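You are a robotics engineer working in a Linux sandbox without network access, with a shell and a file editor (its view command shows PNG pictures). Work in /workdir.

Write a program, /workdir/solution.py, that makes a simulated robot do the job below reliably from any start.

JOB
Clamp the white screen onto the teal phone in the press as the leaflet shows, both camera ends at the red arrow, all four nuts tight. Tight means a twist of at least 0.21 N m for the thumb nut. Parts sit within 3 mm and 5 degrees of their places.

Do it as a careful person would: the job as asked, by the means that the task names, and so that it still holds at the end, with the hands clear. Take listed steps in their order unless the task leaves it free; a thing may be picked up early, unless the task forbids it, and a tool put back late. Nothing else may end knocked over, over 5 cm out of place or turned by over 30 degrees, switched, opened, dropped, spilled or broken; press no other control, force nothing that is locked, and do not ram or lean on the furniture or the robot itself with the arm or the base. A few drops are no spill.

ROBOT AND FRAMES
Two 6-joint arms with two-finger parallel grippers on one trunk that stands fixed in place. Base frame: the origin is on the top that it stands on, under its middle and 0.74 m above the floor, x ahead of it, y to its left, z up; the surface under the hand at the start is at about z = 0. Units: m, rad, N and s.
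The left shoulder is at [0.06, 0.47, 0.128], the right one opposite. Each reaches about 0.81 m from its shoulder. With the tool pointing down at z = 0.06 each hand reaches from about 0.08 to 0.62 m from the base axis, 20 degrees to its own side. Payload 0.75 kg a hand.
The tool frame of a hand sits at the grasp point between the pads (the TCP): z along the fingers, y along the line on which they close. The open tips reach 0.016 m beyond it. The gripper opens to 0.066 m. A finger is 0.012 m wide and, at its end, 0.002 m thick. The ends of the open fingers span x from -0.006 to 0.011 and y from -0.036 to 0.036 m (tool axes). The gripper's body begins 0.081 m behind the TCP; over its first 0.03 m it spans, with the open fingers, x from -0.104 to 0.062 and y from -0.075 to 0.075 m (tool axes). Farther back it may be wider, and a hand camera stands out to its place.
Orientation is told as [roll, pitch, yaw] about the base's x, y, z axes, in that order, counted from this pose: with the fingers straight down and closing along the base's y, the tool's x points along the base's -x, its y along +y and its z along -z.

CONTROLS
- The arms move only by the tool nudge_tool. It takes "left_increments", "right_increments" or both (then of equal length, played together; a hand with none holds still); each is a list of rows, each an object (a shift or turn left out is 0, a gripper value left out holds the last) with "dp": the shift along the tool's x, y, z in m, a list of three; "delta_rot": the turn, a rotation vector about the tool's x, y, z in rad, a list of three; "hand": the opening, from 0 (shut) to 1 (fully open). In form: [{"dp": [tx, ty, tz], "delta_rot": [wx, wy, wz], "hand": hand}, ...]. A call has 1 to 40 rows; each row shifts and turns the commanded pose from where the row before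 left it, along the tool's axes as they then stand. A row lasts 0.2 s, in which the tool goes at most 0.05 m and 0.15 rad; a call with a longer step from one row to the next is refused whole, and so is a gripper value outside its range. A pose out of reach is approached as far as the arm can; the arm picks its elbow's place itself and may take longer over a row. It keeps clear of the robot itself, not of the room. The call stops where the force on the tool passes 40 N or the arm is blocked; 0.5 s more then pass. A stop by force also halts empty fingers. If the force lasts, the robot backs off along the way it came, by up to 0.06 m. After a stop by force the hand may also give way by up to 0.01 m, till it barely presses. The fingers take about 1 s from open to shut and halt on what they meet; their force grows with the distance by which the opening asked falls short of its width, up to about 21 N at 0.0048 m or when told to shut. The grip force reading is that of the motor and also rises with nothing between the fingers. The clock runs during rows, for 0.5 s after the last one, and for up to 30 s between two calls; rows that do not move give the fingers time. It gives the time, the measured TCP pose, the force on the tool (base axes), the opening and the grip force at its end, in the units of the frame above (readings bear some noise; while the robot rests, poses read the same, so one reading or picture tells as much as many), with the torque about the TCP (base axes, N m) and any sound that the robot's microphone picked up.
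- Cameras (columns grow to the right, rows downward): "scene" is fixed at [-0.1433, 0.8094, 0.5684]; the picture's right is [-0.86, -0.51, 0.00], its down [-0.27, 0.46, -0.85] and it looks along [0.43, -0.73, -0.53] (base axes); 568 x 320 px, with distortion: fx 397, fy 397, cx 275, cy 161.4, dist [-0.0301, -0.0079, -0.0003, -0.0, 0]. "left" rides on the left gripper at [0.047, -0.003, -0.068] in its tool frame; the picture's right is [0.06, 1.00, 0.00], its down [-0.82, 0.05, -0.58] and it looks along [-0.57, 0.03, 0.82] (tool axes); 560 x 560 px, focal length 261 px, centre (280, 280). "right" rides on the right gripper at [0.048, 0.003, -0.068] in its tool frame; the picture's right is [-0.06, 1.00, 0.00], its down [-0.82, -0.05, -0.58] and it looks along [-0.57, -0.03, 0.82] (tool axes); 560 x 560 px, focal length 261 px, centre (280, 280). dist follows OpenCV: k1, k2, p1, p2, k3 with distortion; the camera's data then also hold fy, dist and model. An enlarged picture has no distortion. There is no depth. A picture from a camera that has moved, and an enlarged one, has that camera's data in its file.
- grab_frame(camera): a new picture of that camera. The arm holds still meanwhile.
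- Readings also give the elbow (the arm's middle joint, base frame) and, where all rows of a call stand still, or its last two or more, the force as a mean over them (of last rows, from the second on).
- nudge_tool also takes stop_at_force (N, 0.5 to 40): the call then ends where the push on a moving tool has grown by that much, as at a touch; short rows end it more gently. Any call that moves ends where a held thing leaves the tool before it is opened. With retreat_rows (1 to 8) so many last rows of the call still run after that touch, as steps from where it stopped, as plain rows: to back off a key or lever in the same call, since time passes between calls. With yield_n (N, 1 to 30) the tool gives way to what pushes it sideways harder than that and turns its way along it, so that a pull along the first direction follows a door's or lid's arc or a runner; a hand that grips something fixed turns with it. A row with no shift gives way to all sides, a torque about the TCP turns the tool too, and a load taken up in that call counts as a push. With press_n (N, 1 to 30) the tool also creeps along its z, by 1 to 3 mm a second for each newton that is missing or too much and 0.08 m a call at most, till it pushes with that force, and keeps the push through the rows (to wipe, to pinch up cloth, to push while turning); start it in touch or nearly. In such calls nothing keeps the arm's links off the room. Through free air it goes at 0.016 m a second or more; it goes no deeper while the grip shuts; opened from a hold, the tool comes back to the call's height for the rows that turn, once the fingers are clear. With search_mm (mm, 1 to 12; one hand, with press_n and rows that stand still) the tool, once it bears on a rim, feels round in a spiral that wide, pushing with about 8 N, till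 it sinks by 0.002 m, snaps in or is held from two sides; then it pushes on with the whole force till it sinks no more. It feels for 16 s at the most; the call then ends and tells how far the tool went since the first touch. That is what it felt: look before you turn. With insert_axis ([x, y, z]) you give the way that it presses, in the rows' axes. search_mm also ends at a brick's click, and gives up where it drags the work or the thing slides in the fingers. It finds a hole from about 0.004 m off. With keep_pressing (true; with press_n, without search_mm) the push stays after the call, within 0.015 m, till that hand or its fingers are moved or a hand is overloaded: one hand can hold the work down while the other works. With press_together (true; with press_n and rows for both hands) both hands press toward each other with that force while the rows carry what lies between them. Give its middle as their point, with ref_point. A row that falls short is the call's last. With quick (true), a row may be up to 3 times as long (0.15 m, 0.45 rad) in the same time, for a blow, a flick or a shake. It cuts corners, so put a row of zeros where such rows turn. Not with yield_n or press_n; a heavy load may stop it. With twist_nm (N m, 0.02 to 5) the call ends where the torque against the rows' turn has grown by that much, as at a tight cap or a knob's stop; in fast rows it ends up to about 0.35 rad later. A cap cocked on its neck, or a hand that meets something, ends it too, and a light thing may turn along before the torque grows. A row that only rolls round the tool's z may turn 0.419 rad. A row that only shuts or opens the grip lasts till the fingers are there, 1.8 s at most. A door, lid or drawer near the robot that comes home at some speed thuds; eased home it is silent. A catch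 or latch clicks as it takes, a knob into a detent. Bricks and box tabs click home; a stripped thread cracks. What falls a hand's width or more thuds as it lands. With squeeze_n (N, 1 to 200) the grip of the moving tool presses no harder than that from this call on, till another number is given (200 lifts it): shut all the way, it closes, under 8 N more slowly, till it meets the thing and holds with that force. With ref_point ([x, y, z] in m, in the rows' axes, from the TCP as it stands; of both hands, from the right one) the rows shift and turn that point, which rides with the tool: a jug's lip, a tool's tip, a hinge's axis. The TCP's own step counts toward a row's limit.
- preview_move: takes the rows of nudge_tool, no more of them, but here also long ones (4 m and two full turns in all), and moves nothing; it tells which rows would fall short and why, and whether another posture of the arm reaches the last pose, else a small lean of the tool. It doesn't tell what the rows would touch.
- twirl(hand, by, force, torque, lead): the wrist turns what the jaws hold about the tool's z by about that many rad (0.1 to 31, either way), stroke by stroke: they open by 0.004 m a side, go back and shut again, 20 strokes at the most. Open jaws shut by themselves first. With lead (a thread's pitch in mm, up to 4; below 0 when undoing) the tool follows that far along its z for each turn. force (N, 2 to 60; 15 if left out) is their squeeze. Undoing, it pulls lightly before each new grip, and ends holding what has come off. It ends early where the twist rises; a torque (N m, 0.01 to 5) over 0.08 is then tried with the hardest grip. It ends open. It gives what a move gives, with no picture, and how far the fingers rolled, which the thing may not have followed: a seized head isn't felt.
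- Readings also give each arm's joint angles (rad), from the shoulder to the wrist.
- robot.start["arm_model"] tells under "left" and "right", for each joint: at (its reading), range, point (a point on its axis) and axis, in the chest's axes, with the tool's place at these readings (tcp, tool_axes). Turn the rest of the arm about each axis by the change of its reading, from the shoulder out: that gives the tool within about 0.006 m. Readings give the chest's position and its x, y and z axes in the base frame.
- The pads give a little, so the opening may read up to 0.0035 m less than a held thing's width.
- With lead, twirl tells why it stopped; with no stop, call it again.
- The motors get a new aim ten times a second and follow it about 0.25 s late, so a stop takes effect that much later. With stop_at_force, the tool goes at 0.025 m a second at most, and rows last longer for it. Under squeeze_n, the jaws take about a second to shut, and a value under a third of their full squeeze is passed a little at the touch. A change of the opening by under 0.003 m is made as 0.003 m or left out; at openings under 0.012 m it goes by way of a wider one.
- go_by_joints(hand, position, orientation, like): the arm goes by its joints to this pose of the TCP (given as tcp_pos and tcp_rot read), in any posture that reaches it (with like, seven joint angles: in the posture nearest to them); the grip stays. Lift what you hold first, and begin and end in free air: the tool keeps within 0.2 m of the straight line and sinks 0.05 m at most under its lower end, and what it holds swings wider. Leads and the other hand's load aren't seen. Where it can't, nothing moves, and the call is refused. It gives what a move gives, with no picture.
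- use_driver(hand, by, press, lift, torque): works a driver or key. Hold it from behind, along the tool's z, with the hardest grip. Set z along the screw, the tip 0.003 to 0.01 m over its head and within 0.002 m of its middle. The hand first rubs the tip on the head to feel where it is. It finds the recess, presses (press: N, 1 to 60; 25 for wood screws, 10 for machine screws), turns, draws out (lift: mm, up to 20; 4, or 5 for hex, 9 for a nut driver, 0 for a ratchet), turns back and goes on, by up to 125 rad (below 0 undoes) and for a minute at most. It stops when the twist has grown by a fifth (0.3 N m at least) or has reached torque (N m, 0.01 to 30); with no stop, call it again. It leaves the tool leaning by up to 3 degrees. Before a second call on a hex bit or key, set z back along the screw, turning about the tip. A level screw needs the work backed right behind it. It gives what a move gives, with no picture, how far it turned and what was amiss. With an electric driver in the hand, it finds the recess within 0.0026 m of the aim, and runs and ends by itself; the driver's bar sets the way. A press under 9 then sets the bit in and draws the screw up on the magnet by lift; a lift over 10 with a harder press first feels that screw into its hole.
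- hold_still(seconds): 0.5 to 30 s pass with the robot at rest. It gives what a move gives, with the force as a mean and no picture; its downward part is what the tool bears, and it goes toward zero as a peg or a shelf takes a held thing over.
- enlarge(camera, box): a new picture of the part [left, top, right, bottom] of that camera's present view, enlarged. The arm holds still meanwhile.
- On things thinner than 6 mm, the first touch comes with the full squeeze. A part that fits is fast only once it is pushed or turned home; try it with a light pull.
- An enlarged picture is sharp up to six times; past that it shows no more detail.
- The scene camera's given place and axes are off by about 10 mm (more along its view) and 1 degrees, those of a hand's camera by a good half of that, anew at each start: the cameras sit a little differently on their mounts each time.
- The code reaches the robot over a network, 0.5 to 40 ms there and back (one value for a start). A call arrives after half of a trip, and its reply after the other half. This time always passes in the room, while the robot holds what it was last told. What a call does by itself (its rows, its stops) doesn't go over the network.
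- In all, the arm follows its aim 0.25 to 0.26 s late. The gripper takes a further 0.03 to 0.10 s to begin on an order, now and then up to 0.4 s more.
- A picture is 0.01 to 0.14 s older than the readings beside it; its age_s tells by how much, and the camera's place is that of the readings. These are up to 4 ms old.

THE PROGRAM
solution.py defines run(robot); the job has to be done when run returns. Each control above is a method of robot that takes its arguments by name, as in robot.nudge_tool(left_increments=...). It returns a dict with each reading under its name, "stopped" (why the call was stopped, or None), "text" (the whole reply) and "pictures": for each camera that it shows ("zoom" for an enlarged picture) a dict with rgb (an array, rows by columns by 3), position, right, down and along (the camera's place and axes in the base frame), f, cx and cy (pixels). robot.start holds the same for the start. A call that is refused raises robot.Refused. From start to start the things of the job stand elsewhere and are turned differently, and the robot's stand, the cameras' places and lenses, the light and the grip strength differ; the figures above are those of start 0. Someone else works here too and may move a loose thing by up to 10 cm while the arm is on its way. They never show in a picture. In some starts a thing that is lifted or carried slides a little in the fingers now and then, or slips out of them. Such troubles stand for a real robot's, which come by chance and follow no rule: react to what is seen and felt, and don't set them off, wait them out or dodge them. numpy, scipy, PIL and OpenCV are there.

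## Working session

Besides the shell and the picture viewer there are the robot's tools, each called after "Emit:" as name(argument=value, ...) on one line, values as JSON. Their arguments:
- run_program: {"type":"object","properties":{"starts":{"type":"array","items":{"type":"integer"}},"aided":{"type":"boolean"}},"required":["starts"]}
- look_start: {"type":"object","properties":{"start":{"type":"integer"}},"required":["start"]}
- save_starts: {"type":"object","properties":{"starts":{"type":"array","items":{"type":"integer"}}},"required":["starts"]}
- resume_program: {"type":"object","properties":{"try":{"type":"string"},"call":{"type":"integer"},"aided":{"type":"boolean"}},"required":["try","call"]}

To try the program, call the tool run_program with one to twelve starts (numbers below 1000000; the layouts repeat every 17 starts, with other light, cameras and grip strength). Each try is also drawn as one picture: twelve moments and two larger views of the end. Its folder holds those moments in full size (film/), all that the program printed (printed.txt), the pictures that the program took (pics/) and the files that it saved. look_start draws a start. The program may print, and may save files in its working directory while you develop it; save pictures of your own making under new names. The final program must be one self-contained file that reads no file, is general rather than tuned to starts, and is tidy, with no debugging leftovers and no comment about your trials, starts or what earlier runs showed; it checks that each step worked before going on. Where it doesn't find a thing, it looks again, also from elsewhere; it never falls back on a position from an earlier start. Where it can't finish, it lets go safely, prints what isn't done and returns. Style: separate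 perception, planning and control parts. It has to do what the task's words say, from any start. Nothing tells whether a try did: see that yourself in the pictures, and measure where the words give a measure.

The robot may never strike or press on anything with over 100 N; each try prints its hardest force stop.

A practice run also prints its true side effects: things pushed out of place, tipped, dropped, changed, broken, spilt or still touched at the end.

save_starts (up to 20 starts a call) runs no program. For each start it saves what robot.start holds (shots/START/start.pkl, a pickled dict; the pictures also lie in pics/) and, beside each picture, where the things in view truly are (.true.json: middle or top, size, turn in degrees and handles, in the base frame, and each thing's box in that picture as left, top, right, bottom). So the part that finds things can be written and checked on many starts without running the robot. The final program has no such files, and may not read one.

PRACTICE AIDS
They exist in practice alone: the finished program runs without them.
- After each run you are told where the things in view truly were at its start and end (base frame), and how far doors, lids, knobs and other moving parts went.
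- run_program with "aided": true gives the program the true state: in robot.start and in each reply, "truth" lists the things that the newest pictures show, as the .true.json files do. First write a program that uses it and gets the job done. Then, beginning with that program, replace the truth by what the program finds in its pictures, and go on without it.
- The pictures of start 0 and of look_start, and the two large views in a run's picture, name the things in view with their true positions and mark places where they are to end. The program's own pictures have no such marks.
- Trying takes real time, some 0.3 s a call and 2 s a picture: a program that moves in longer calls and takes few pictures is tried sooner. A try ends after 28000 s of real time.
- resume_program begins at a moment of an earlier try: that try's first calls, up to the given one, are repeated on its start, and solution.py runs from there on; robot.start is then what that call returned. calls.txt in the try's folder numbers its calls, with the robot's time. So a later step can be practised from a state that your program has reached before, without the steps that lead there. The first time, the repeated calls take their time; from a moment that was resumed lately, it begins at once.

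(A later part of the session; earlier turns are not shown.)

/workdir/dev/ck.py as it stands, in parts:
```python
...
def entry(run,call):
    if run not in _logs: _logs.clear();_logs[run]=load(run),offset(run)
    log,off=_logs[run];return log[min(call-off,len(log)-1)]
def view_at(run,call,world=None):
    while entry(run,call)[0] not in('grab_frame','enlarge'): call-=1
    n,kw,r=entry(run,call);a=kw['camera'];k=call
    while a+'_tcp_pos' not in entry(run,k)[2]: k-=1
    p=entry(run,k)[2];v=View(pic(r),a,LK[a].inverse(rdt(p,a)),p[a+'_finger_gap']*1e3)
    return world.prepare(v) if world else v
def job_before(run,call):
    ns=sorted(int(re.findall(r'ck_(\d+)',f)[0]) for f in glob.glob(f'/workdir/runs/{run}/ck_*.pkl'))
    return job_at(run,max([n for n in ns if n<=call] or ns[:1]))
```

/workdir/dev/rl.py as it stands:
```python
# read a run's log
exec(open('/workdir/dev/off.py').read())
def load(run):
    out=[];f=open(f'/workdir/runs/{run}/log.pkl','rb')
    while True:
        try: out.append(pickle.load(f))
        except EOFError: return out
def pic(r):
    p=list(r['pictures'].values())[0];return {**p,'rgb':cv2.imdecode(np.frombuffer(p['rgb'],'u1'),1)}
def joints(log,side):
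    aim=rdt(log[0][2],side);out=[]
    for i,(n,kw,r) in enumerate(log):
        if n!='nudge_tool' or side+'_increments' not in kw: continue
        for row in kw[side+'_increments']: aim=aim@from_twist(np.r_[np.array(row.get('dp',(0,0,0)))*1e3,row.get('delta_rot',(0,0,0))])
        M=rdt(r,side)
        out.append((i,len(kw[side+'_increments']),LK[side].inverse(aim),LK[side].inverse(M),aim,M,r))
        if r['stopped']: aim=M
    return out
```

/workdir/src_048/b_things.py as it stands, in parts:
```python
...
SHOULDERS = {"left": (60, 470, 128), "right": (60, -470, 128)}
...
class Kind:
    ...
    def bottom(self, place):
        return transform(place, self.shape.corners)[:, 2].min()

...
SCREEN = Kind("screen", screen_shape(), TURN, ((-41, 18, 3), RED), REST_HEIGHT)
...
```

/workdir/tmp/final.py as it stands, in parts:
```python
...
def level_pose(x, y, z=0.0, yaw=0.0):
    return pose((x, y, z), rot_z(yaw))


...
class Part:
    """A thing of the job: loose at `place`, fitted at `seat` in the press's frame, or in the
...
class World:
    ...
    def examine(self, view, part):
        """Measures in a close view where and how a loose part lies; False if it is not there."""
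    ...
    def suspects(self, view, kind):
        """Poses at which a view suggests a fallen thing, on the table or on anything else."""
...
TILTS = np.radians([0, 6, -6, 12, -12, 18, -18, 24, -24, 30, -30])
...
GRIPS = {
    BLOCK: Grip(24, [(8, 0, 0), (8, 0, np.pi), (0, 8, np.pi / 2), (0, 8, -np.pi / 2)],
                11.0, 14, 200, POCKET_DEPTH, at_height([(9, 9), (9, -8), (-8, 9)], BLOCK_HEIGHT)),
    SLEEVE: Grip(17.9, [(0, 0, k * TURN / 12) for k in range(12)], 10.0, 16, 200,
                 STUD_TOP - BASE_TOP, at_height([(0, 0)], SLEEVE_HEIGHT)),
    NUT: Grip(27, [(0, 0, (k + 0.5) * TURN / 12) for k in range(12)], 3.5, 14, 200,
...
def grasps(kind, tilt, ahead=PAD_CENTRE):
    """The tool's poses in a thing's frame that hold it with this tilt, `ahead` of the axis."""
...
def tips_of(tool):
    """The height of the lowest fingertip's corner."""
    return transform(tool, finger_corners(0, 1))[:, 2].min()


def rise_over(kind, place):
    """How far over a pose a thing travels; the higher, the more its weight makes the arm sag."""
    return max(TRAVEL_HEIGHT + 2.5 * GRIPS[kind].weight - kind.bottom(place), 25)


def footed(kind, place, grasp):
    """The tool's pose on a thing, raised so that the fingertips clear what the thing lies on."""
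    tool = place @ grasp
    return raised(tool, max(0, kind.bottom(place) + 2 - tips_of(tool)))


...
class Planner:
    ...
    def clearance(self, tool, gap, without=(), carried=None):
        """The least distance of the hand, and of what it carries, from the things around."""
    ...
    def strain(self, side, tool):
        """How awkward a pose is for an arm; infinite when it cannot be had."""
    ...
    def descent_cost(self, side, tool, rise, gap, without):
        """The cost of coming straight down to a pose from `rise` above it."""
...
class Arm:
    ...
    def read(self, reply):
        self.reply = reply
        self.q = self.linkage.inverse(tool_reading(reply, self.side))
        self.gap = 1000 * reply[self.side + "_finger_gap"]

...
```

```bash
cd /workdir && cat tmp/res.sh tmp/f5.py tmp/v.py tmp/o.sh; sed -n 1,200p dev/ck.py; cat dev/t2.py; ls runs/049_start35 | head -50
```

```text
#!/bin/bash
# res.sh RUN ck call KIND
cd /workdir
(cat dev/t3.py; echo "_KIND = $4") > tmp/t3k.py
./build.sh tmp/t3k.py runs/$1/ck_$2.pkl && sed -i "s/^_RESUME = ($2,/_RESUME = ($3,/" solution.py && tail -c 300 solution.py | head -c 50; grep -o "^_RESUME = ([0-9]*" solution.py
__name__='x'
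exec(open('/workdir/tmp/f4.py').read().replace("plan and (plan.cost,plan.side)","plan and (plan.cost,plan.side,plan.grasp[:3,3],plan.seat is not None)"))
go('042_start35',(335,366),PAD,'pad',328)+go('042_start40',(227,258),PAD,'pad',220)+go('042_start37',(354,),BEZEL,'bezel',347)
import shutil;shutil.copy('/workdir/runs/042_start40/ck_203.pkl','/workdir/runs/047_start40/ck_203.pkl')
go('047_start40',(249,302),PAD,'pad',220)
# v.py RUN ncols size idx...   (idx = call number as in out.txt; shows the last picture at or before it)
exec(open('/workdir/dev/rl.py').read())
import re
run=sys.argv[1];log=load(run);off=int(re.findall(r'\[(\d+) ',open(f'/workdir/runs/{run}/out.txt').readline())[0]) if '_RESUME = (' in open(f'/workdir/runs/{run}/solution.py').read() else 0
if off: off=int(re.findall(r'_RESUME = \((\d+)',open(f'/workdir/runs/{run}/solution.py').read())[0])
S=int(sys.argv[3]);ims=[]
for a in sys.argv[4:]:
    i=min(int(a)-off,len(log)-1)
    while not log[i][2]['pictures']: i-=1
    im=cv2.resize(np.ascontiguousarray(pic(log[i][2])['rgb'][::-1,::-1]),(S,S),interpolation=cv2.INTER_AREA);im=(255*(im/255)**.8).astype('u1')
    cv2.putText(im,str(i+off),(5,25),0,0.8,(255,0,0),2);ims.append(im)
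montage(ims,int(sys.argv[2]))
#!/bin/bash
# o.sh RUN first last [grep]
grep -v "ODD nudge_tool None" /workdir/runs/$1/out.txt | awk -F'[][ ]' -v a=$2 -v b=$3 '$2>=a && $2<=b' | grep -E "${4:-.}" | sed 's/array//g;s/  */ /g;s/(the readings.*//;s/; the commanded.*//' | cut -c1-140
exec(open('/workdir/dev/rl.py').read())
exec(open('/workdir/dev/hooks.py').read())
def job_at(run,n): return load_job(open(f'/workdir/runs/{run}/ck_{n}.pkl','rb').read(),None)
import re
_logs={}
def offset(run):
    m=re.findall(r'_RESUME = \((\d+)',open(f'/workdir/runs/{run}/solution.py').read());return int(m[0]) if m else 0
def entry(run,call):
    if run not in _logs: _logs.clear();_logs[run]=load(run),offset(run)
    log,off=_logs[run];return log[min(call-off,len(log)-1)]
def view_at(run,call,world=None):
    while entry(run,call)[0] not in('grab_frame','enlarge'): call-=1
    n,kw,r=entry(run,call);a=kw['camera'];k=call
    while a+'_tcp_pos' not in entry(run,k)[2]: k-=1
    p=entry(run,k)[2];v=View(pic(r),a,LK[a].inverse(rdt(p,a)),p[a+'_finger_gap']*1e3)
    return world.prepare(v) if world else v
def job_before(run,call):
    ns=sorted(int(re.findall(r'ck_(\d+)',f)[0]) for f in glob.glob(f'/workdir/runs/{run}/ck_*.pkl'))
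    return job_at(run,max([n for n in ns if n<=call] or ns[:1]))


_DROPS = None
_plain_travel = Job.travel


def _travel(self, q, gap=None):
    part, arm = self.world.carried(), self.arm
    todo = [d for d in _DROPS if part and d[0] is part.kind and not part.fallen()]
    if not todo:
        return _plain_travel(self, q, gap)
    _DROPS.remove(todo[0])
    if todo[0][1] is None:
        return _plain_travel(self, q, gap)
    path = self.planner.route(arm.side, arm.q, q, arm.gap)
    arm.follow(path[:max(1, int(round(todo[0][1] * len(path))))])
    place = arm.tool() @ part.hold
    arm.set_gap(GRIPS[part.kind].width + 4)
    arm.hold = None
    arm.set_gap(GRIPS[part.kind].width + 8)
    arm.set_gap(0)
    note("INJECTED", part.kind.name, todo[0][1], place[:3, 3], "in press frame", (inv(self.calibration.press()) @ place)[:3, 3])
    raise Stopped("injected drop")


Job.travel = _travel


def _main(job):
    global _DROPS
    if _DROPS is None:
        rng = np.random.default_rng(int(abs(job.arms["left"].q.sum() * 1e6)) + int(job.lenses["left"]["rgb"].sum()))
        kinds = [BLOCK, SLEEVE, NUT, (*FLATS, PLATE)[rng.integers(6)]]
        _DROPS = []
        for kind in kinds:
            if kind in SMALL:
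                _DROPS += [(kind, None)] * int(rng.integers(4))
            _DROPS.append((kind, min(1.0, rng.uniform(0, 1.25))))
        note("DROPS", [(k.name, f) for k, f in _DROPS])
    job.work()
calls.txt
ck_117.pkl
ck_140.pkl
ck_169.pkl
ck_171.pkl
ck_235.pkl
ck_259.pkl
ck_287.pkl
ck_289.pkl
ck_319.pkl
ck_321.pkl
ck_341.pkl
ck_368.pkl
ck_370.pkl
ck_400.pkl
ck_413.pkl
ck_443.pkl
ck_445.pkl
ck_472.pkl
ck_474.pkl
ck_69.pkl
film
film.png
log.pkl
out.txt
pics
printed.txt
solution.py
```

```bash
cd /workdir && cat src/d_world.py
```

```text
@dataclass(eq=False)
class Part:
    """A thing of the job: loose at `place`, fitted at `seat` in the press's frame, or in the
    fingers at `hold` in the tool's frame."""
    kind: Kind
    place: np.ndarray
    seat: np.ndarray = None
    hold: np.ndarray = None

    def fallen(self):
        """Whether it leans, or lies on something else than such things do at first."""
        return tilt_of(self.place) > 0.05 or abs(self.place[2, 3] - self.kind.rest) > 4

    def tipped(self):
        return self.place[2, 2] < 0.5


class World:
    """What the robot believes about the press and the parts, kept up from pictures."""

    def __init__(self, calibration):
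        self.calibration = calibration
        self.table_colours = {}
        self.fixtures = {STAND: np.eye(4)}
        self.parts, self.forgotten = [], []
        self.has_press = False

    def prepare(self, view):
        return view.prepare(self.table_colours[view.side], self.calibration.mount(view.side))

    def carried(self):
        return next((part for part in self.parts if part.hold is not None), None)

    def loose(self, kind):
        return [part for part in self.parts
                if part.seat is None and part.hold is None and part.kind is kind]

    def fitted(self, kind=None):
        return [part for part in self.parts if part.seat is not None and kind in (None, part.kind)]

    def free_seats(self, kind):
        return [seat for seat in seats_of(kind)
                if all(norm((part.seat - seat)[:2, 3]) > 20 for part in self.fitted(kind))]

    def missing(self, kind):
        return len(self.free_seats(kind)) > len(self.loose(kind))

    def forget(self, kind):
        self.forgotten = self.loose(kind)
        self.parts = [part for part in self.parts if part not in self.forgotten]

    def place_of(self, part):
        return part.place if part.seat is None else self.calibration.press() @ part.seat

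    def things(self, without=()):
        """The kind and pose of everything that stands on the table."""
        things = [*self.fixtures.items(), *((part.kind, self.place_of(part)) for part in self.parts
                                            if part.hold is None and part not in without)]
        if self.has_press and BASE not in without:
            things.append((BASE, self.calibration.press()))
        return things

    def room_at(self, points, without=()):
        """How far points are from the things on the table; negative inside one."""
        return np.min([kind.shape.distance(transform(inv(place), points))
                       for kind, place in self.things(without)], axis=0)

    def matcher(self, view, shape, without=()):
        """A matcher that knows what is in the way."""
        into, part = inv(self.calibration.camera(view)), self.carried()
        screens = [(kind.shape, into @ place) for kind, place in self.things(without)]
        if part:
            screens.append((part.kind.shape, inv(self.calibration.mount(view.side)) @ part.hold))
        return Matcher(view, shape, screens)

    def candidates(self, views, kind, height, without=(), grounds=(TABLE, CYAN)):
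        """Guesses at a kind over several views, best first, clear of what is known to be there."""
        things = [(other.shape, inv(place)) for other, place in self.things(without)]
        found = []
        for view in views:
            camera = self.calibration.camera(view)

            def allowed(points):
                return ~np.any([shape.hides(transform(into, camera[:3, 3]),
                                            transform(into, points), 2.0)
                                for shape, into in things], axis=0)
            found += [(score - norm(place[:3, 3] - camera[:3, 3]) / 2000, place, view)
                      for score, place in guesses(view, camera, kind, height, allowed, grounds)]
        return [entry[1:] for entry in sorted(found, key=lambda entry: -entry[0])]

    def learn_mount(self, view):
        """Learns where a camera sits on its hand from how it sees the fingers."""
        def predict(state):
            return inv(self.calibration.mount(view.side, state))
        view.prepare(self.table_colours[view.side])
        expected, covariance, _ = self.calibration.expect(view.side, predict)
        sighting = Matcher(view, fingers_shape(view.gap)).locate(expected, covariance)
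        if sighting is not None and sighting.good():
            self.calibration.learn(predict, sighting, spread(0.1, 0.1, 0.002, 0.002))

    def _press_from(self, view):
        calibration = self.calibration
        return lambda state: inv(calibration.camera(view, state)) @ calibration.press(state)

    def sight_press(self, view):
        """The press's pose as this view has it, or None; the calibration learns from it."""
        predict = self._press_from(view)
        expected, covariance, jitter = self.calibration.expect(view.side, predict)
        shape = CLOSED_PRESS if self.fitted(PLATE) else BASE.shape
        sighting = self.matcher(view, shape, [BASE]).locate(expected, 2 * covariance)
        if sighting is None or not sighting.good(0.1, 0.6):
            return None
        self.calibration.learn(predict, sighting, jitter)
        return self.calibration.camera(view) @ sighting.place

    def hides_press(self, view):
        """Whether the fingers and other things leave too little of the bare press to be found."""
        place = self._press_from(view)(None)
        return self.matcher(view, BASE.shape, [BASE]).visible(place)[2] < 0.2

    def find_press(self, views):
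        """Looks for the bare press anywhere in these views."""
        for place, view in self.candidates(views, BASE, 0)[:8]:
            camera = self.calibration.camera(view)
            _, covariance, _ = self.calibration.expect(
                view.side, lambda state: inv(self.calibration.camera(view, state)) @ place)
            matcher = self.matcher(view, BASE.shape)
            sighting = best_of(matcher.locate(inv(camera) @ place @ level_pose(0, 0, 0, turn),
                                              0.3 * covariance + spread(6, 3, 0.01, 0.06))
                               for turn in (0, np.pi))
            if sighting and sighting.good(0.4, 0.6):
                self.calibration.loosen_press(100, 0.5, camera @ sighting.place)
                predict = self._press_from(view)
                self.calibration.learn(predict, sighting,
                                       self.calibration.expect(view.side, predict)[2])
                self.has_press = True
                return True
        return False

    def find_arrow(self, views):
        """Turns the press's frame so that -x is the end where these views show the red arrow."""
        votes = 0.0
        for view, end in itertools.product(views, (1, -1)):
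            place = inv(self.calibration.camera(view)) @ self.calibration.press()
            spots = at_height(ARROW * end, BASE_TOP)
            votes += end * view.look_up(0, place[None], spots, [2 + RED])[0].mean()
        if votes < 0:
            turned = self.calibration.press() @ level_pose(0, 0, 0, np.pi)
            self.calibration.loosen_press(0, 0, turned)
        return abs(votes) > 1.5

    def find_leaflet(self, views):
        """Looks for the leaflet's board, which faces the robot and has to be kept clear of."""
        found, shape = self.fixtures.pop(LEAFLET, None), LEAFLET.shape
        poses = np.array([level_pose(x, y, 0, yaw) for x in range(400, 760, 10)
                          for y in range(-280, 290, 16) for yaw in np.arange(-0.6, 0.61, 0.06)])
        intos = [inv(self.calibration.camera(view)) for view in views]
        scores = sum(view.look_up(2, into @ poses, shape.patches, [2 + shape.colours])[0].mean(1)
                     for view, into in zip(views, intos))
        place, best = poses[scores.argmax()], 0.0
        for view in views:
            sighting = self.sight(view, LEAFLET, [place], spread(9, 3, 0.015, 0.04))
            if sighting and sighting.seen * sighting.support > best:
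                best = sighting.seen * sighting.support
                found = levelled(sighting.place, 0)
        if found is not None:
            self.fixtures[LEAFLET] = found
        return found is not None

    def find_mat(self, views):
        """Looks for the mat under the phone's parts, where nothing else should be set down."""
        spots = grid(range(0, 700, 10), range(-640, 641, 10))
        votes = sum(view.look_up(0, inv(self.calibration.camera(view))[None],
                                 at_height(spots, 4), [2 + CYAN])[0, 0] > 0.7
                    for view in views)
        spots = spots[votes > 1]
        if len(spots) > 100:
            spots = spots[norm(spots - np.median(spots, axis=0), axis=1) < 240]
            middle, (length, width), angle = cv2.minAreaRect(spots.astype(np.float32))
            yaw = np.radians(angle if length > width else angle + 90)
            self.fixtures[MAT] = level_pose(*middle, 0, yaw)

    def sight(self, view, kind, places, covariance, without=()):
        """The best sighting of a thing near any of these poses, in the base frame, or None.

        The covariance is along the base frame's axes.
        """
        matcher, camera = self.matcher(view, kind.shape, without), self.calibration.camera(view)
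        turns = [adjoint(pose(rotation=place[:3, :3].T)) for place in places]
        sighting = best_of(matcher.locate(inv(camera) @ place, turn @ covariance @ turn.T)
                           for place, turn in zip(places, turns))
        if sighting is None or not sighting.good(support=0.42):
            return None
        if kind is NUT:
            sighting = either_way_up(matcher, sighting)
        sighting.place = camera @ sighting.place
        return sighting

    def sight_loose(self, view, part):
        """A sighting of a loose part about where and how it is believed to lie, or None."""
        kind = part.kind
        if not part.tipped():
            return self.sight(view, kind, lookalikes(kind, part.place),
                              spread(2, 1.5, 0.012, kind.spin(2)), [part])
        sighting = self.sight(view, kind, [part.place], spread(3, 1.5, 0.06, 0.15), [part])
        if sighting:
            sighting.merit += 0.2  # Its faces look alike, so another attitude must do far better.
        return sighting

    def sight_fallen(self, view, part):
        """A sighting of a loose part near its place, however it lies there, or None."""
        kind, sightings = part.kind, []
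        for places, covariance in ways_to_lie(kind, part.place):
            sighting = self.sight(view, kind, places, covariance, [part])
            if sighting and sighting.good(0.5, 0.7) and self.plausible(part, sighting):
                sightings.append(sighting)
        return best_of(sightings)

    def plausible(self, part, sighting):
        """Whether a sighting has the part lie on the table or on something, and not inside it."""
        kind, place = part.kind, sighting.place
        if kind in SMALL:
            return (kind.bottom(place) > max(kind.bottom(part.place) - 8, -4)
                    and self.room_at(transform(place, [kind.middle]), [part]) > 3)
        room = self.room_at(transform(place, kind.outline), [part]).min()
        return (sighting.colour > 0.8 and room > -2.5 and -5 < kind.bottom(place) < 42
                and not Part(kind, place).tipped())

    def examine(self, view, part):
        """Measures in a close view where and how a loose part lies; False if it is not there."""
        kind, sighting = part.kind, self.sight_loose(view, part)
        if sighting and Part(kind, sighting.place).fallen() and not self.plausible(part, sighting):
            sighting = None
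        if (sighting is None or sighting.support < (0.85 if kind in SMALL else 0.75)
                or abs((sighting.place - part.place)[2, 3]) > 3):
            note("DOUBT", kind.name, show(sighting))
            sighting = best_of([sighting, self.sight_fallen(view, part)])
            note("FOUND", show(sighting), sighting and (kind.foot(sighting.place), sighting.place[2, :3]))
        if sighting is None or sighting.support < 0.6:
            return False
        part.place = settled(kind, nearest_turn(kind, sighting.place, part.place))
        return True

    def suspects(self, view, kind):
        """Poses at which a view suggests a fallen thing, on the table or on anything else."""
        grounds, places = [label for label in range(HIDDEN) if label != kind.anchor[1]], []
        step, count = (7, 3) if kind in SMALL else (14, 1)
        for height in range(0, 57, step):
            for place, _ in self.candidates([view], kind, height, (), grounds)[:count]:
                under, over = self.room_at(place[:3, 3] + np.outer((-4, 4), (0, 0, 1)))
                if kind not in SMALL or (over > 0 and (under < 0 or height == 0)
                                         and not self.explains(view, kind, place)):
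                    places.append(place)
        return places

    def explains(self, view, kind, place):
        """Whether a known thing of this kind stands on the line of sight through a pose."""
        eye = self.calibration.camera(view)[:3, 3]
        beyond = eye + 2 * (transform(place, [kind.anchor[0]]) - eye)
        return any(kind.shape.hides(transform(into, eye), transform(into, beyond), 1.0)[0]
                   for into in (inv(other) for same, other in self.things() if same is kind))

    def adopt(self, part):
        """Takes in a part that has been found, loose or in a seat; False if it is known already."""
        kind, foot = part.kind, part.kind.foot(part.place)
        if any(other.kind is kind and norm(kind.foot(self.place_of(other)) - foot) < 14
               for other in self.parts):
            return False
        for seat in self.free_seats(kind):
            goal = self.calibration.press() @ seat
            offset = inv(goal) @ nearest_turn(kind, part.place, goal)
            if norm(offset[:2, 3]) < 2.8 and abs(yaw_of(offset)) < 0.08 and not part.tipped():
                part.seat = raised(seat, offset[2, 3]) if kind is NUT else seat
        self.parts.append(part)
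        return True

    def sight_held(self, view):
        """Measures how the carried part sits in the fingers; False if it is not to be seen."""
        part, mount = self.carried(), self.calibration.mount(view.side)
        kind, matcher = part.kind, Matcher(view, part.kind.shape)
        sighting = None
        for covariance in (spread(1.5, 1.5, 0.025, kind.spin(2)), spread(4, 5, 0.12, kind.spin(4))):
            sighting = best_of([sighting, matcher.locate(inv(mount) @ part.hold, covariance)])
            if sighting and sighting.support > 0.85:
                break
        if sighting is None or sighting.seen < 0.2 or sighting.support < 0.5:
            return False
        part.hold = mount @ (either_way_up(matcher, sighting) if kind is NUT else sighting).place
        return True

    def sight_stud(self, view, seat):
        """The press's pose, shifted to agree with how this view shows the stud under a seat."""
        camera, press = self.calibration.camera(view), self.calibration.press()
        stud = press @ level_pose(*seat[:2, 3])
        sighting = self.matcher(view, STUD_END, [BASE]).locate(inv(camera) @ stud,
                                                              spread(1.2, 0.4, 0.001, 0.001))
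        if sighting is None or not sighting.good(0.3, 0.6):
            return None
        top = (0, 0, STUD_TOP)
        return shifted(press, transform(camera @ sighting.place, top) - transform(stud, top))

    def sight_nut(self, view, nut):
        """Measures a nut's place on its stud, and its height and turn there; False if unseen."""
        camera, place = self.calibration.camera(view), self.place_of(nut)
        matcher = Matcher(view, NUT.shape)
        sighting = best_of(matcher.locate(inv(camera) @ place @ level_pose(0, 0, -0.5, turn),
                                          spread(1.8, 1.2, 0.012, 0.09))
                           for turn in (0, 0.17, 0.35))
        if sighting is None or sighting.seen < 0.3 or sighting.support < 0.5:
            return False
        nut.place = levelled(camera @ sighting.place)
        nut.seat = level_pose(*nut.seat[:2, 3], nut.place[2, 3],
                              yaw_of(inv(self.calibration.press()) @ nut.place))
        return True

    def in_plain_sight(self, view, part):
        camera = self.calibration.camera(view)
        if not overlooks(camera, part.place[:3, 3], 330):
            return False
        _, _, share = self.matcher(view, part.kind.shape, [part]).visible(inv(camera) @ part.place)
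        return share > 0.9

    def scan(self, views, kind):
        """Brings the loose things of a kind up to date from these views, but for fallen ones."""
        known, found = [part for part in self.loose(kind) if not part.fallen()], []
        fallen = [part.place for part in self.loose(kind) if part.fallen()]
        for place, view in self.candidates(views, kind, kind.rest, known)[:30]:
            eye = self.calibration.camera(view)[:3, 3]
            sight_line = place[:3, 3] - eye
            if any(norm(np.cross(other[:3, 3] - eye, sight_line)) / norm(sight_line)
                   < kind.radius + 0.02 * norm(sight_line) for other in found):
                continue
            starts = lookalikes(kind, place)
            if kind is BLOCK:
                starts += lookalikes(kind, place @ level_pose(0, 0, 0, TURN / 8))
            starts += [part.place for part in known if overlaps(kind, part.place, place)]
            covariance = spread(3, 2, 0.012, kind.spin(6, 0.25))
            sighting = self.sight(view, kind, starts, covariance, known)
            if sighting and sighting.seen > 0.5:
                place = levelled(sighting.place, kind.rest)
                if (not any(overlaps(kind, other, place) for other in found + fallen)
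                        and self.room_at(transform(place, [kind.middle]), known) > 5):
                    found.append(place)
                if kind not in SMALL:
                    break
        for part in known:
            same = [k for k, place in enumerate(found) if overlaps(kind, part.place, place)]
            plain = [view for view in views if self.in_plain_sight(view, part)]
            if same:
                part.place = nearest_turn(kind, found.pop(same[0]), part.place)
            elif found and kind not in SMALL or plain and not self.sight_loose(plain[0], part):
                self.parts.remove(part)
        self.parts += [Part(kind, place) for place in found]


def either_way_up(matcher, sighting):
    """A nut's sighting, or one with the hub on the head's other side if that is clearly better."""
    if sighting.support > 0.92:
        return sighting
    flipped = sighting.place @ pose((0, 0, NUT_HEIGHT + HUB_HEIGHT), rot_y(np.pi))
    other = matcher.locate(flipped, spread(0.7, 0.7, 0.03, 0.03))
    return other if other and other.support > max(0.8, sighting.support + 0.04) else sighting


def overlaps(kind, place, other):
    return norm((kind.foot(place) - kind.foot(other))[:2]) < min(kind.radius + 6, 40)


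def ways_to_lie(kind, place):
    """Yields poses that a fallen thing may have about a place, in sets with their covariance."""
    if kind in SMALL:
        for attitude, lean in itertools.product(attitudes(kind), (0.02, 0.15)):
            span = TURN if abs(attitude[2, 2]) < 0.9 else kind.period or 0.1
            yield ([kind.set_at(kind.foot(place), rot_z(yaw) @ attitude)
                    for yaw in np.arange(0, span, TURN / 12)], spread(3.5, 2, lean, 0.2))
    else:
        leans = (0.35, 0), (-0.35, 0), (0.7, 0), (-0.7, 0), (0, 0.3), (0, -0.3)
        for start in (place, *(levelled(place) @ from_twist((0, 0, 0, *lean, 0)) for lean in leans)):
            yield lookalikes(kind, start), spread(8, 8, 0.15, 0.1)


def settled(kind, place):
    """A pose made to rest on a level surface, unless it clearly leans."""
    rotation = at_rest(kind, place[:3, :3])
    if norm(rotation[2] - place[2, :3]) > (0.05 if kind not in SMALL else 0.1):
        return place
    return pose(transform(place, kind.middle) - rotation @ kind.middle, rotation)


def lookalikes(kind, place):
    """A pose, and those turns of it that differ only in detail."""
    count = {BLOCK: 4, PHONE: 2, SCREEN: 2}.get(kind, 1)
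    return [place @ level_pose(0, 0, 0, k * TURN / count) for k in range(count)]


def nearest_turn(kind, place, like):
    """Of the poses in which a thing looks as at `place`, the one turned most like `like`."""
    if kind is SLEEVE and place[:3, 2] @ like[:3, 2] < 0:
        place = place @ pose((0, 0, SLEEVE_HEIGHT), rot_y(np.pi))
    turn = wrap(yaw_of(inv(place) @ like))
    return place @ level_pose(0, 0, 0, turn - wrap(turn, kind.period) if kind.period else turn)
```

```bash
cd /workdir && cat tmp/f4.py; bash tmp/o.sh 049_start35 474 560 | head -80; python tmp/v.py 049_start35 3 420 499 502 525; grep -n "MAT" src/*.py
```

```text
exec(open('/workdir/dev/ck.py').read())
def go(run,calls,kind,name,drop):
    job=job_before(run,drop);w=job.world
    w.parts=[p for p in w.parts if not(p.kind is kind and p.seat is None)]
    ims=[]
    for call in calls:
        v=view_at(run,call,w)
        T=[t for t in entry(run,call)[2].get('truth') or [] if name in t['name']]
        print(run,call,[(t['centre'],t['yaw'],t['tilt']) for t in T])
        for place in w.suspects(v,kind):
            p=Part(kind,place);t=time.time()
            ok=w.examine(v,p)
            print('  ',place[:3,3],ok,transform(p.place,kind.middle),'tilt %.0f yaw %.0f'%(np.degrees(tilt_of(p.place)),np.degrees(yaw_of(p.place))),'%.1fs'%(time.time()-t))
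            if ok:
                w.parts.append(p);t=time.time();seats=w.free_seats(kind)
                plan=job.planner.fitting([p],seats);print('   plan',plan and (plan.cost,plan.side),'%.1fs'%(time.time()-t))
                if plan is None:
                    s=job.planner.slide(p,seats);print('   slide',s and (s[0],s[1][:3,3],s[2]),'%.1fs'%(time.time()-t))
                w.parts.remove(p)
                ims.append(draw(v,[(kind.shape,inv(job.calibration.camera(v))@p.place)]))
                break
    return ims
if __name__=='__main__':
    ims=go('042_start35',(335,366),PAD,'pad',328)+go('042_start40',(227,258),PAD,'pad',220)+go('042_start37',(354,398,463),BEZEL,'bezel',347)
    montage(ims,3)
[474 978s] RESULT bezel sup 0.87 col 0.92 seen 0.77 [-0.13 0.09 -0.17 -0.53 -0.02 0.15]
[474 978s] checkpoint
[474 978s] PLAN screen left cost 1.02 tilt 12 seat [292.1 -47.36]
[477 985s] change [-0.55 -2.2 0. ] [ 0. 0. -0.23]
[480 989s] change [-0.89 -2.18 -1.57] [0. 0. 0.03]
[482 991s] take screen at [324.56 364.52 9.43] err [ 0.81 0.79 -0.02 0.01 -0.04 0.16]
[486 996s] hold [ 0.17 -0.02 -0.28 -0.52 0.77 -0.14] gap 57.3 
[490 1004s] INJECTED screen 0.13 [344.95 318.71 75.46] in press frame [ 334.86 -157.04 75.46]
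[490 1004s] TROUBLE injected drop
[497 1014s] search screen [346.93 317.94]
[497 1014s] NEW screen [347.09 314.52 11. ]
[499 1015s] DOUBT screen None
[499 1015s] FOUND sup 0.79 col 0.96 seen 1.00 (([347.52, 315.36, 1.24]), ([ 0.05, -0.17, 0.98]))
[499 1015s] SLIDE ('left', ([382.35, 344.97, 22.76]), ([20., 0., 0.]))
[502 1038s] DOUBT screen sup 0.60 col 1.00 seen 0.81
[502 1038s] FOUND sup 0.60 col 1.00 seen 0.81 (([346.91, 315.23, 2.43]), ([ 0.04, -0.16, 0.99]))
[506 1047s] slide [0. 0. 0.] [-0.38 0.35 0.68]
[507 1048s] slide [5. 0. 0.] [-0.59 0.9 1.36]
[508 1049s] slide [10. 0. 0.] [-1.3 1.08 2.07]
[509 1050s] slide [15. 0. 0.] [-1.6 1.05 2.88]
[510 1051s] slide [20. 0. 0.] [-0.53 0.59 3.74]
[514 1057s] check press [ 0.13 -0.15 0. 0. 0. -0.21] [(([295., -46., 28.]), 107.0, 0, [0.0, 0.056])]
[514 1057s] TROUBLE no arm can bring a screen to its seat
[520 1062s] check press [0.21 0.26 0. 0. 0. 0.09] [(([295., -46., 28.]), 107.0, 0, [0.0, 0.056])]
[523 1066s] search screen [367.18 314.68]
[523 1066s] NEW screen [346.2 316.2 11. ]
[525 1068s] DOUBT screen sup 0.54 col 0.78 seen 1.00
[525 1068s] FOUND sup 0.84 col 0.93 seen 1.00 (([349.05, 315.43, 0.94]), ([ 0.03, -0.21, 0.98]))
[525 1068s] SLIDE ('left', ([384.09, 344.8 , 22.72]), ([20., 0., 0.]))
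[528 1089s] DOUBT screen sup 0.66 col 0.91 seen 0.82
[528 1089s] FOUND sup 0.66 col 0.91 seen 0.82 (([348.83, 314.67, 2.51]), ([ 0.01, -0.23, 0.97]))
[532 1099s] slide [0. 0. 0.] [-0.39 0.93 1.34]
[533 1100s] slide [5. 0. 0.] [-0.39 1.3 1.62]
[534 1101s] slide [10. 0. 0.] [-0.29 1.06 2.23]
[535 1102s] slide [15. 0. 0.] [0.51 1.31 2.94]
[536 1102s] slide [20. 0. 0.] [0.58 0.83 3.41]
[540 1108s] check press [ 0.12 -0.24 0. 0. 0. -0.04] [(([295., -46., 28.]), 107.0, 0, [0.0, 0.056])]
[540 1108s] TROUBLE no arm can bring a screen to its seat
[546 1116s] search screen [367.93 313.97]
[546 1116s] NEW screen [351.11 314.75 11. ]
[548 1118s] DOUBT screen sup 0.47 col 0.93 seen 1.00
[548 1118s] FOUND sup 0.80 col 0.93 seen 1.00 (([351.35, 315.27, 0.82]), ([ 0.03, -0.2 , 0.98]))
[548 1118s] SLIDE ('left', ([386.46, 344.6 , 22.45]), ([20., 0., 0.]))
[551 1138s] DOUBT screen sup 0.64 col 0.91 seen 0.82
[551 1138s] FOUND sup 0.64 col 0.91 seen 0.82 (([350.69, 314.93, 2.85]), ([ 0.02, -0.2 , 0.98]))
[555 1147s] slide [0. 0. 0.] [ 0.22 -0.12 1.19]
[556 1148s] slide [5. 0. 0.] [0.36 0.62 1.73]
[557 1149s] slide [10. 0. 0.] [0.21 0.4 2.38]
[558 1150s] slide [15. 0. 0.] [-0.29 1.07 3.08]
[559 1151s] slide [20. 0. 0.] [-0.11 0.71 3.75]
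src/b_things.py:407:MAT = Kind("mat", mat_shape())
src/d_world.py:183:            self.fixtures[MAT] = level_pose(*middle, 0, yaw)
```

View /workdir/tmp/a.png

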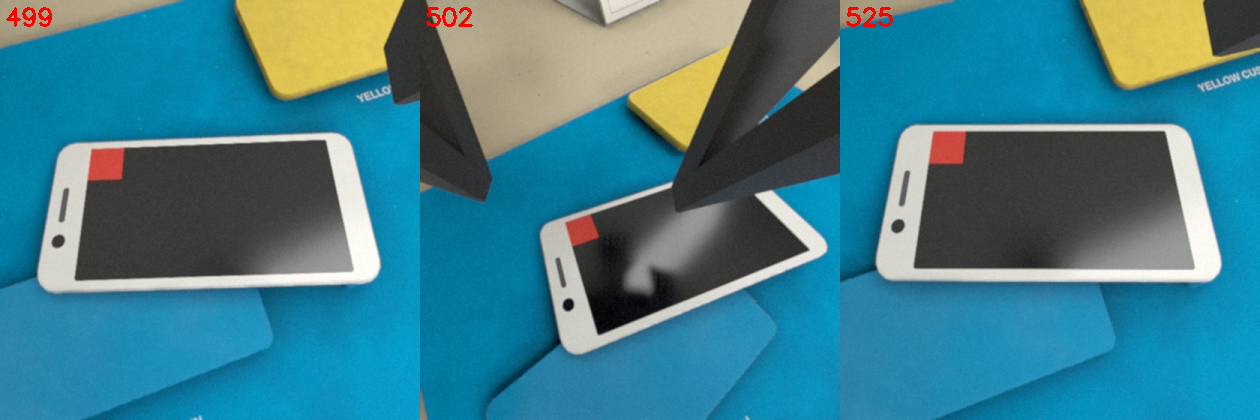

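```bash
cd /workdir && sed -n 300,453p src/b_things.py; cat > tmp/g1.py <<'E'
exec(open('/workdir/dev/ck.py').read())
run='049_start35'
job=job_before(run,490);w=job.world;kind=SCREEN;P=job.planner
w.parts=[p for p in w.parts if not(p.kind is kind and p.seat is None)]
v=view_at(run,499,w)
print([(t['name'],t['centre'],t['yaw'],t['tilt']) for t in entry(run,499)[2]['truth']])
p=Part(kind,level_pose(347,314.5,11,0))
for place in w.suspects(v,kind):
    p=Part(kind,place)
    if w.examine(v,p): break
print(p.place, kind.bottom(p.place))
w.parts.append(p)
grip=GRIPS[kind]
for tilt in TILTS[:5]:
  for side in SHOULDERS:
    for g in grasps(kind,tilt):
        tool=footed(kind,p.place,g);gap=66
        st=P.strain(side,tool)
        if st<np.inf: print(side,round(np.degrees(tilt)),'strain %.2f'%st,'room %.1f'%P.clearance(tool,gap,[p]),'tips %.1f'%tips_of(tool),'need %.1f'%(abs(tool[2,1])*gap/2-2),'raise %.1f'%(tool-p.place@g)[2,3], P.descent_cost(side,tool,rise_over(kind,p.place),gap,[p]))
E
python tmp/g1.py
```

```text
        shape.line(face(across, 0), face(across, 298), 24, 0.03)
    for up in (0, 298):
        shape.line(face(0, up), face(420, up), 36, 0.03)
    margin = np.r_[grid(range(10, 420, 25), (10,)), grid((8, 412), range(30, 290, 40))]
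    for colour, spots in ((LIGHT, margin), (RED, grid((248, 260, 272), (224, 230))),
                          (YELLOW, grid((246, 258, 270), (143, 150))),
                          (YELLOW, grid((348, 360, 372), (127, 133)))):
        for spot in spots:
            shape.paint(colour, face(*spot)[:2], face(*spot)[2])
    shape.paint(TABLE, grid((-12,), range(-200, 201, 25)), 0)
    shape.solid([face(across, up) + (depth, 0, 0) for across, up in grid((0, 420), (0, 298))
                 for depth in (0, 5)] + [(170, 210, 0), (170, -210, 0)])
    return shape


def stand_shape():
    """The robot's own post and the feet of its arms."""
    shape = Shape()
    shape.prism(circle(55, 12), 0, 700)
    for shoulder in SHOULDERS.values():
        for radius, height in ((108, 22), (78, 100), (62, 170)):
            shape.prism(circle(radius, 12, shoulder[:2]), 0, height)
    return shape


def mat_shape():
    shape = Shape()
    shape.prism(rectangle(-148, 148, -130, 130), 0, 1.5)
    shape.loop(rectangle(-148, 148, -130, 130), 0, 24, 0.02)
    return shape


FINGER_TIP, PAD_CENTRE = 16.13, 2.3


def finger_corners(gap, side):
    """The corners of one finger's hull in the tool frame, from the tip backward."""
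    sections = ((0, -2.54, 7.13, 0, 2.25), (38, -16.3, 14.8, 3.85, 18.7),
                (75, -30, 32, 7.6, 28))
    return np.array([(x, side * (gap / 2 + y), FINGER_TIP - back)
                     for back, x0, x1, y0, y1 in sections for x in (x0, x1) for y in (y0, y1)])


def fingers_shape(gap):
    """The outlines that the two fingers show to their hand's camera."""
    shape = Shape()
    for side in (1, -1):
        mirror, shift = np.array([1, side, 1]), np.array([0, gap / 2, FINGER_TIP])
        back, front, outer = shift + [[-2.54, 0.02, 0], [7.13, 0.08, 0], [7.13, 2.245, 0]]
        for start, end, count in ((back, back + 52 * np.array([-0.363, 0.101, -1]), 20),
                                  (back, front, 8),
                                  (outer, outer + 37 * np.array([0.202, 0.434, -1]), 16)):
            shape.line(start * mirror, end * mirror, count)
        for depth in (2, 6, 10, 14):
            shape.paint(BLACK, [(x, side * (gap / 2 + 0.1 * depth)) for x in (0, 5)],
                        FINGER_TIP - depth)
    return shape


@dataclass(eq=False)
class Kind:
    """One sort of thing.

    `period` is the turn after which it looks the same (0 for a round thing), `anchor` a point
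    on its top with the colour seen there, and `rest` the height of what it lies on at first.
    """
    name: str
    shape: Shape
    period: float = 0.0
    anchor: tuple = None
    rest: float = 0.0

    def __post_init__(self):
        corners = self.shape.corners
        self.radius = norm(corners[:, :2], axis=1).max()
        self.height = corners[:, 2].max()
        self.middle = np.array([0, 0, self.height / 2])
        step = np.clip(self.radius / 8, 5, 12)
        span = np.arange(-self.radius - 12, self.radius + 12, step)
        spots = at_height(grid(span, span), 1.0)
        spots = spots[abs(self.shape.distance(spots + self.middle * (self.radius < 30)) - 10) < 4]
        self.surroundings = spots[::1 + len(spots) // 40]
        self.outline = np.r_[corners, self.shape.edges[::2, :3], self.shape.faint[::2, :3]]

    def spin(self, shift, most=0.12):
        """The turn about its own axis that moves its rim by `shift`, if that can be seen."""
        return min(most, shift / self.radius) if self.period else 0.0

    def bottom(self, place):
        return transform(place, self.shape.corners)[:, 2].min()

    def top(self, place):
        return transform(place, self.shape.corners)[:, 2].max()

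    def set_at(self, point, rotation):
        """The pose with this rotation in which the thing stands on a point of a level surface."""
        place = pose(point - rotation @ self.middle, rotation)
        return raised(place, point[2] - self.bottom(place))

    def foot(self, place):
        """The point on which the thing stands at this pose."""
        return np.r_[transform(place, self.middle)[:2], self.bottom(place)]


TURN = 2 * np.pi
STAND = Kind("robot's stand", stand_shape())
LEAFLET = Kind("leaflet", leaflet_shape())
MAT = Kind("mat", mat_shape())
BASE = Kind("press base", base_shape(), TURN, ((0, 0, BASE_TOP), SLATE))
BLOCK = Kind("corner block", block_shape(), TURN, ((0, 0, 12), BLUE))
PAD = Kind("silicone pad", flat_shape(4.0, RED), TURN / 2, ((0, 0, 4), RED), REST_HEIGHT)
PHONE = Kind("phone", phone_shape(), TURN, ((-37, 0, 6.5), TEAL), REST_HEIGHT)
BEZEL = Kind("bezel", bezel_shape(), TURN / 2, ((0, 27.5, 2), BLACK), REST_HEIGHT)
SCREEN = Kind("screen", screen_shape(), TURN, ((-41, 18, 3), RED), REST_HEIGHT)
CUSHION = Kind("cushion", flat_shape(6.0, YELLOW), TURN / 2, ((0, 0, 6), YELLOW), REST_HEIGHT)
SLEEVE = Kind("sleeve", sleeve_shape(), 0.0, ((6.7, 0, SLEEVE_HEIGHT), LIGHT))
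PLATE = Kind("pressure plate", plate_shape(), TURN / 2, ((0, 0, 40), BLACK))
NUT = Kind("thumb nut", nut_shape(), TURN / 12, ((9, 0, NUT_HEIGHT), YELLOW))
CLOSED_PRESS, STUD_END = closed_press_shape(), stud_shape()
FLATS = (PAD, PHONE, BEZEL, SCREEN, CUSHION)
SMALL = (BLOCK, NUT, SLEEVE)


def attitudes(kind):
    """The rotations in which a thing that has fallen may come to lie."""
    on_side, upside_down = rot_y(TURN / 4), rot_y(TURN / 2)
    corner_up = rot_y(2.186) @ rot_z(3 * TURN / 8)
    tippings = {BLOCK: [*(on_side @ rot_z(k * TURN / 4) for k in range(4)), upside_down, corner_up],
                NUT: [way @ rot_z(TURN / 24) for way in (rot_y(0.72), on_side, upside_down)],
                SLEEVE: [on_side]}
    return [np.eye(3), *tippings.get(kind, ())]


def at_rest(kind, rotation):
    """The nearest rotation in which a thing rests on a level surface."""
    up = rotation[2]
    if kind is BLOCK:
        up = max((attitude[2] for attitude in attitudes(kind)), key=up.dot)
    else:
        up = up * ((0, 0, 1) if abs(up[2]) > 0.5 else (1, 1, 0))
    return Rotation.align_vectors([(0, 0, 1)], [rotation @ up])[0].as_matrix() @ rotation


def seats_of(kind):
    """Where the things of a kind belong, in the press's frame, whose arrow points along -x."""
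    if kind is BLOCK:
        return [level_pose(*POCKET * corner, BASE_TOP - POCKET_DEPTH, k * TURN / 4)
                for k, corner in enumerate(CORNERS)]
    if kind in FLATS:
        return [level_pose(0, 0, BASE_TOP + sum(flat.height for flat in FLATS[:FLATS.index(kind)]))]
    if kind is PLATE:
        return [level_pose(0, 0, PLATE_SEAT)]
    height = BASE_TOP if kind is SLEEVE else NUT_SEAT
    return [level_pose(*STUD * corner, height) for corner in CORNERS]
[('press base', [0.295, -0.046, 0.028], 107.0, 0), ('silicone pad', [0.296, -0.046, 0.02], -73.0, 0), ('teal phone body', [0.295, -0.046, 0.025], 107.0, 0), ('screen bezel', [0.295, -0.046, 0.029], -73.0, 0), ('white touch screen', [0.35, 0.316, 0.012], -113.0, 10), ('yellow cushion', [0.396, 0.204, 0.014], -97.0, 0), ('corner block', [0.303, 0.017, 0.024], 17.0, 0), ('spacer sleeve', [0.181, -0.388, 0.011], 82.0, 0), ('corner block', [0.254, 0.002, 0.024], 107.0, 0), ('spacer sleeve', [0.434, -0.097, 0.011], -72.0, 0), ('corner block', [0.337, -0.095, 0.024], -73.0, 0), ('spacer sleeve', [0.113, -0.135, 0.011], 120.0, 0), ('corner block', [0.288, -0.11, 0.024], -163.0, 0), ('spacer sleeve', [0.085, -0.089, 0.011], -34.0, 0), ('pressure plate', [0.47, -0.29, 0.02], -90.0, 0), ('thumb nut', [0.299, -0.238, 0.008], -53.0, 0)]
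[0 0s] DOUBT screen sup 0.55 col 0.96 seen 0.95
[0 0s] FOUND sup 0.78 col 0.96 seen 1.00 (array([347.46, 315.24,   1.56]), array([ 0.04, -0.17,  0.98]))
[[ -0.4    0.9    0.17 347.2 ]
 [ -0.92  -0.4   -0.03 315.29]
 [  0.04  -0.17   0.98   8.56]
 [  0.     0.     0.     1.  ]] 1.5606812739490392
left 0 strain 0.09 room -0.7 tips 3.6 need 3.6 raise 0.5 inf
left 0 strain 0.10 room -0.7 tips 3.6 need 3.6 raise 0.1 inf
left 6 strain 0.11 room -0.6 tips 3.6 need 3.6 raise 0.5 inf
left 6 strain 0.12 room -0.6 tips 3.8 need 3.6 raise 0.0 inf
left -6 strain 0.08 room -0.6 tips 3.6 need 3.6 raise 0.1 inf
left -6 strain 0.09 room -0.7 tips 3.6 need 3.6 raise 0.1 inf
left 12 strain 0.12 room -0.7 tips 3.6 need 3.6 raise 0.5 inf
left 12 strain 0.14 room -0.6 tips 3.8 need 3.6 raise 0.0 inf
left -12 strain 0.07 room -0.5 tips 3.6 need 3.6 raise 0.2 inf
left -12 strain 0.08 room -0.5 tips 3.6 need 3.6 raise 0.1 inf
```

```bash
cd /workdir && cat dev/ed.py; grep -n "tips_of" src/*.py; grep -E "INJECTED|TROUBLE|PLAN|SLIDE" runs/049_start56/out.txt | sed 's/array//g;s/  */ /g' | cut -c1-150 | head -60
```

```text
def sub(path, old, new, n=1):
    s=open(path).read(); assert s.count(old)>=1,(path,old); open(path,'w').write(s.replace(old,new,n))
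def between(path,a,b,new):
    s=open(path).read(); i=s.index(a); j=s.index(b,i); open(path,'w').write(s[:i]+new+s[j:])
A,B,P,W,L,C,J=['/workdir/src/'+n+'.py' for n in ('a_geometry','b_things','c_perception','d_world','e_planning','f_control','g_job')]
src/e_planning.py:60:        height = grip.tips - tips_of(pose(rotation=axes))
src/e_planning.py:76:        yield inv(place) @ raised(tool, max(0, kind.bottom(place) + 2 - tips_of(tool)))
src/e_planning.py:84:def tips_of(tool):
src/e_planning.py:97:    return raised(tool, max(0, kind.bottom(place) + 2 - tips_of(tool)))
src/e_planning.py:205:        if body[:, 2].min() < BODY_MARGIN or tips_of(tool) < abs(tool[2, 1]) * gap / 2 - 2:
src/g_job.py:241:        ready = min(kind.top(part.place) - tips_of(part.place @ plan.grasp) + 10, rise)
src/g_job.py:386:        arm.glide(raised(target, max(seat[2, 3] - tips_of(target), 0) + 0.5), 4.0, touching=True)
[75 135s] PLAN corner block right cost 0.05 tilt 0 seat [193.48 -3.34]
[92 183s] INJECTED corner block 0.62 [ 265.06 -140.45 92.46] in press frame [ 25.07 125.7 92.46]
[92 183s] TROUBLE injected drop
[101 194s] PLAN corner block right cost 1.95 tilt 54 table [ 118.22 -143.08]
[113 281s] PLAN corner block right cost 0.10 tilt 90 table [ 249.61 -386. ]
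[136 355s] PLAN corner block right cost 1.74 tilt 53 table [ 277.92 -340. ]
[158 386s] PLAN corner block right cost 0.05 tilt 0 seat [206.72 -52.28]
[188 420s] PLAN corner block right cost 0.06 tilt 0 seat [194.01 -3.35]
[218 457s] PLAN corner block right cost 0.32 tilt 12 seat [320.17 -21.65]
[252 494s] PLAN corner block right cost 0.48 tilt 12 seat [306.53 27.29]
[282 536s] PLAN silicone pad left cost 1.66 tilt 0 seat [256.96 -12.23]
[315 585s] PLAN phone left cost 0.71 tilt 0 seat [257.36 -11.39]
[331 611s] INJECTED phone 0.49 [314.95 159.57 89.57] in press frame [-100.29 -149.96 89.57]
[331 611s] TROUBLE injected drop
[340 622s] SLIDE ('left', ([282.91, 131.1 , 35.83]), ([-43.3, -25. , 0. ]))
[360 675s] TROUBLE no arm can bring a phone to its seat
[371 686s] PLAN phone left cost 6.42 tilt 6 seat [256.76 -12.4 ]
[395 722s] TROUBLE as the phone is held, the fingers do not fit into the press
[402 732s] PLAN phone left cost 0.70 tilt 0 seat [257.23 -12.13]
[415 758s] PLAN phone right cost 1.44 tilt 6 seat [257.23 -12.13]
[448 795s] PLAN bezel left cost 0.67 tilt 0 seat [257.33 -12.24]
[459 814s] SLIDE ('left', ([282.49, 70.69, 30.32]), ([-35. , 60.62, 0. ]))
[462 828s] TROUBLE no arm can bring a bezel to its seat
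[472 844s] PLAN bezel right cost 3.45 tilt 0 seat [257.33 -12.24]
[478 868s] SLIDE None
[478 868s] TROUBLE no arm can bring a bezel to its seat
[499 920s] SLIDE ('left', ([329.42, 37.53, 44.84]), ([ 0., 35., 0.]))
[520 984s] TROUBLE no arm can bring a bezel to its seat
[534 999s] SLIDE None
[534 999s] TROUBLE no arm can bring a bezel to its seat
[547 1040s] SLIDE None
[547 1040s] TROUBLE no arm can bring a bezel to its seat
[559 1080s] SLIDE None
[559 1080s] TROUBLE no arm can bring a bezel to its seat
[574 1123s] SLIDE None
[574 1123s] TROUBLE no arm can bring a bezel to its seat
[586 1164s] SLIDE ('left', ([326.47, 54.46, 43.58]), ([17.5 , 30.31, 0. ]))
```

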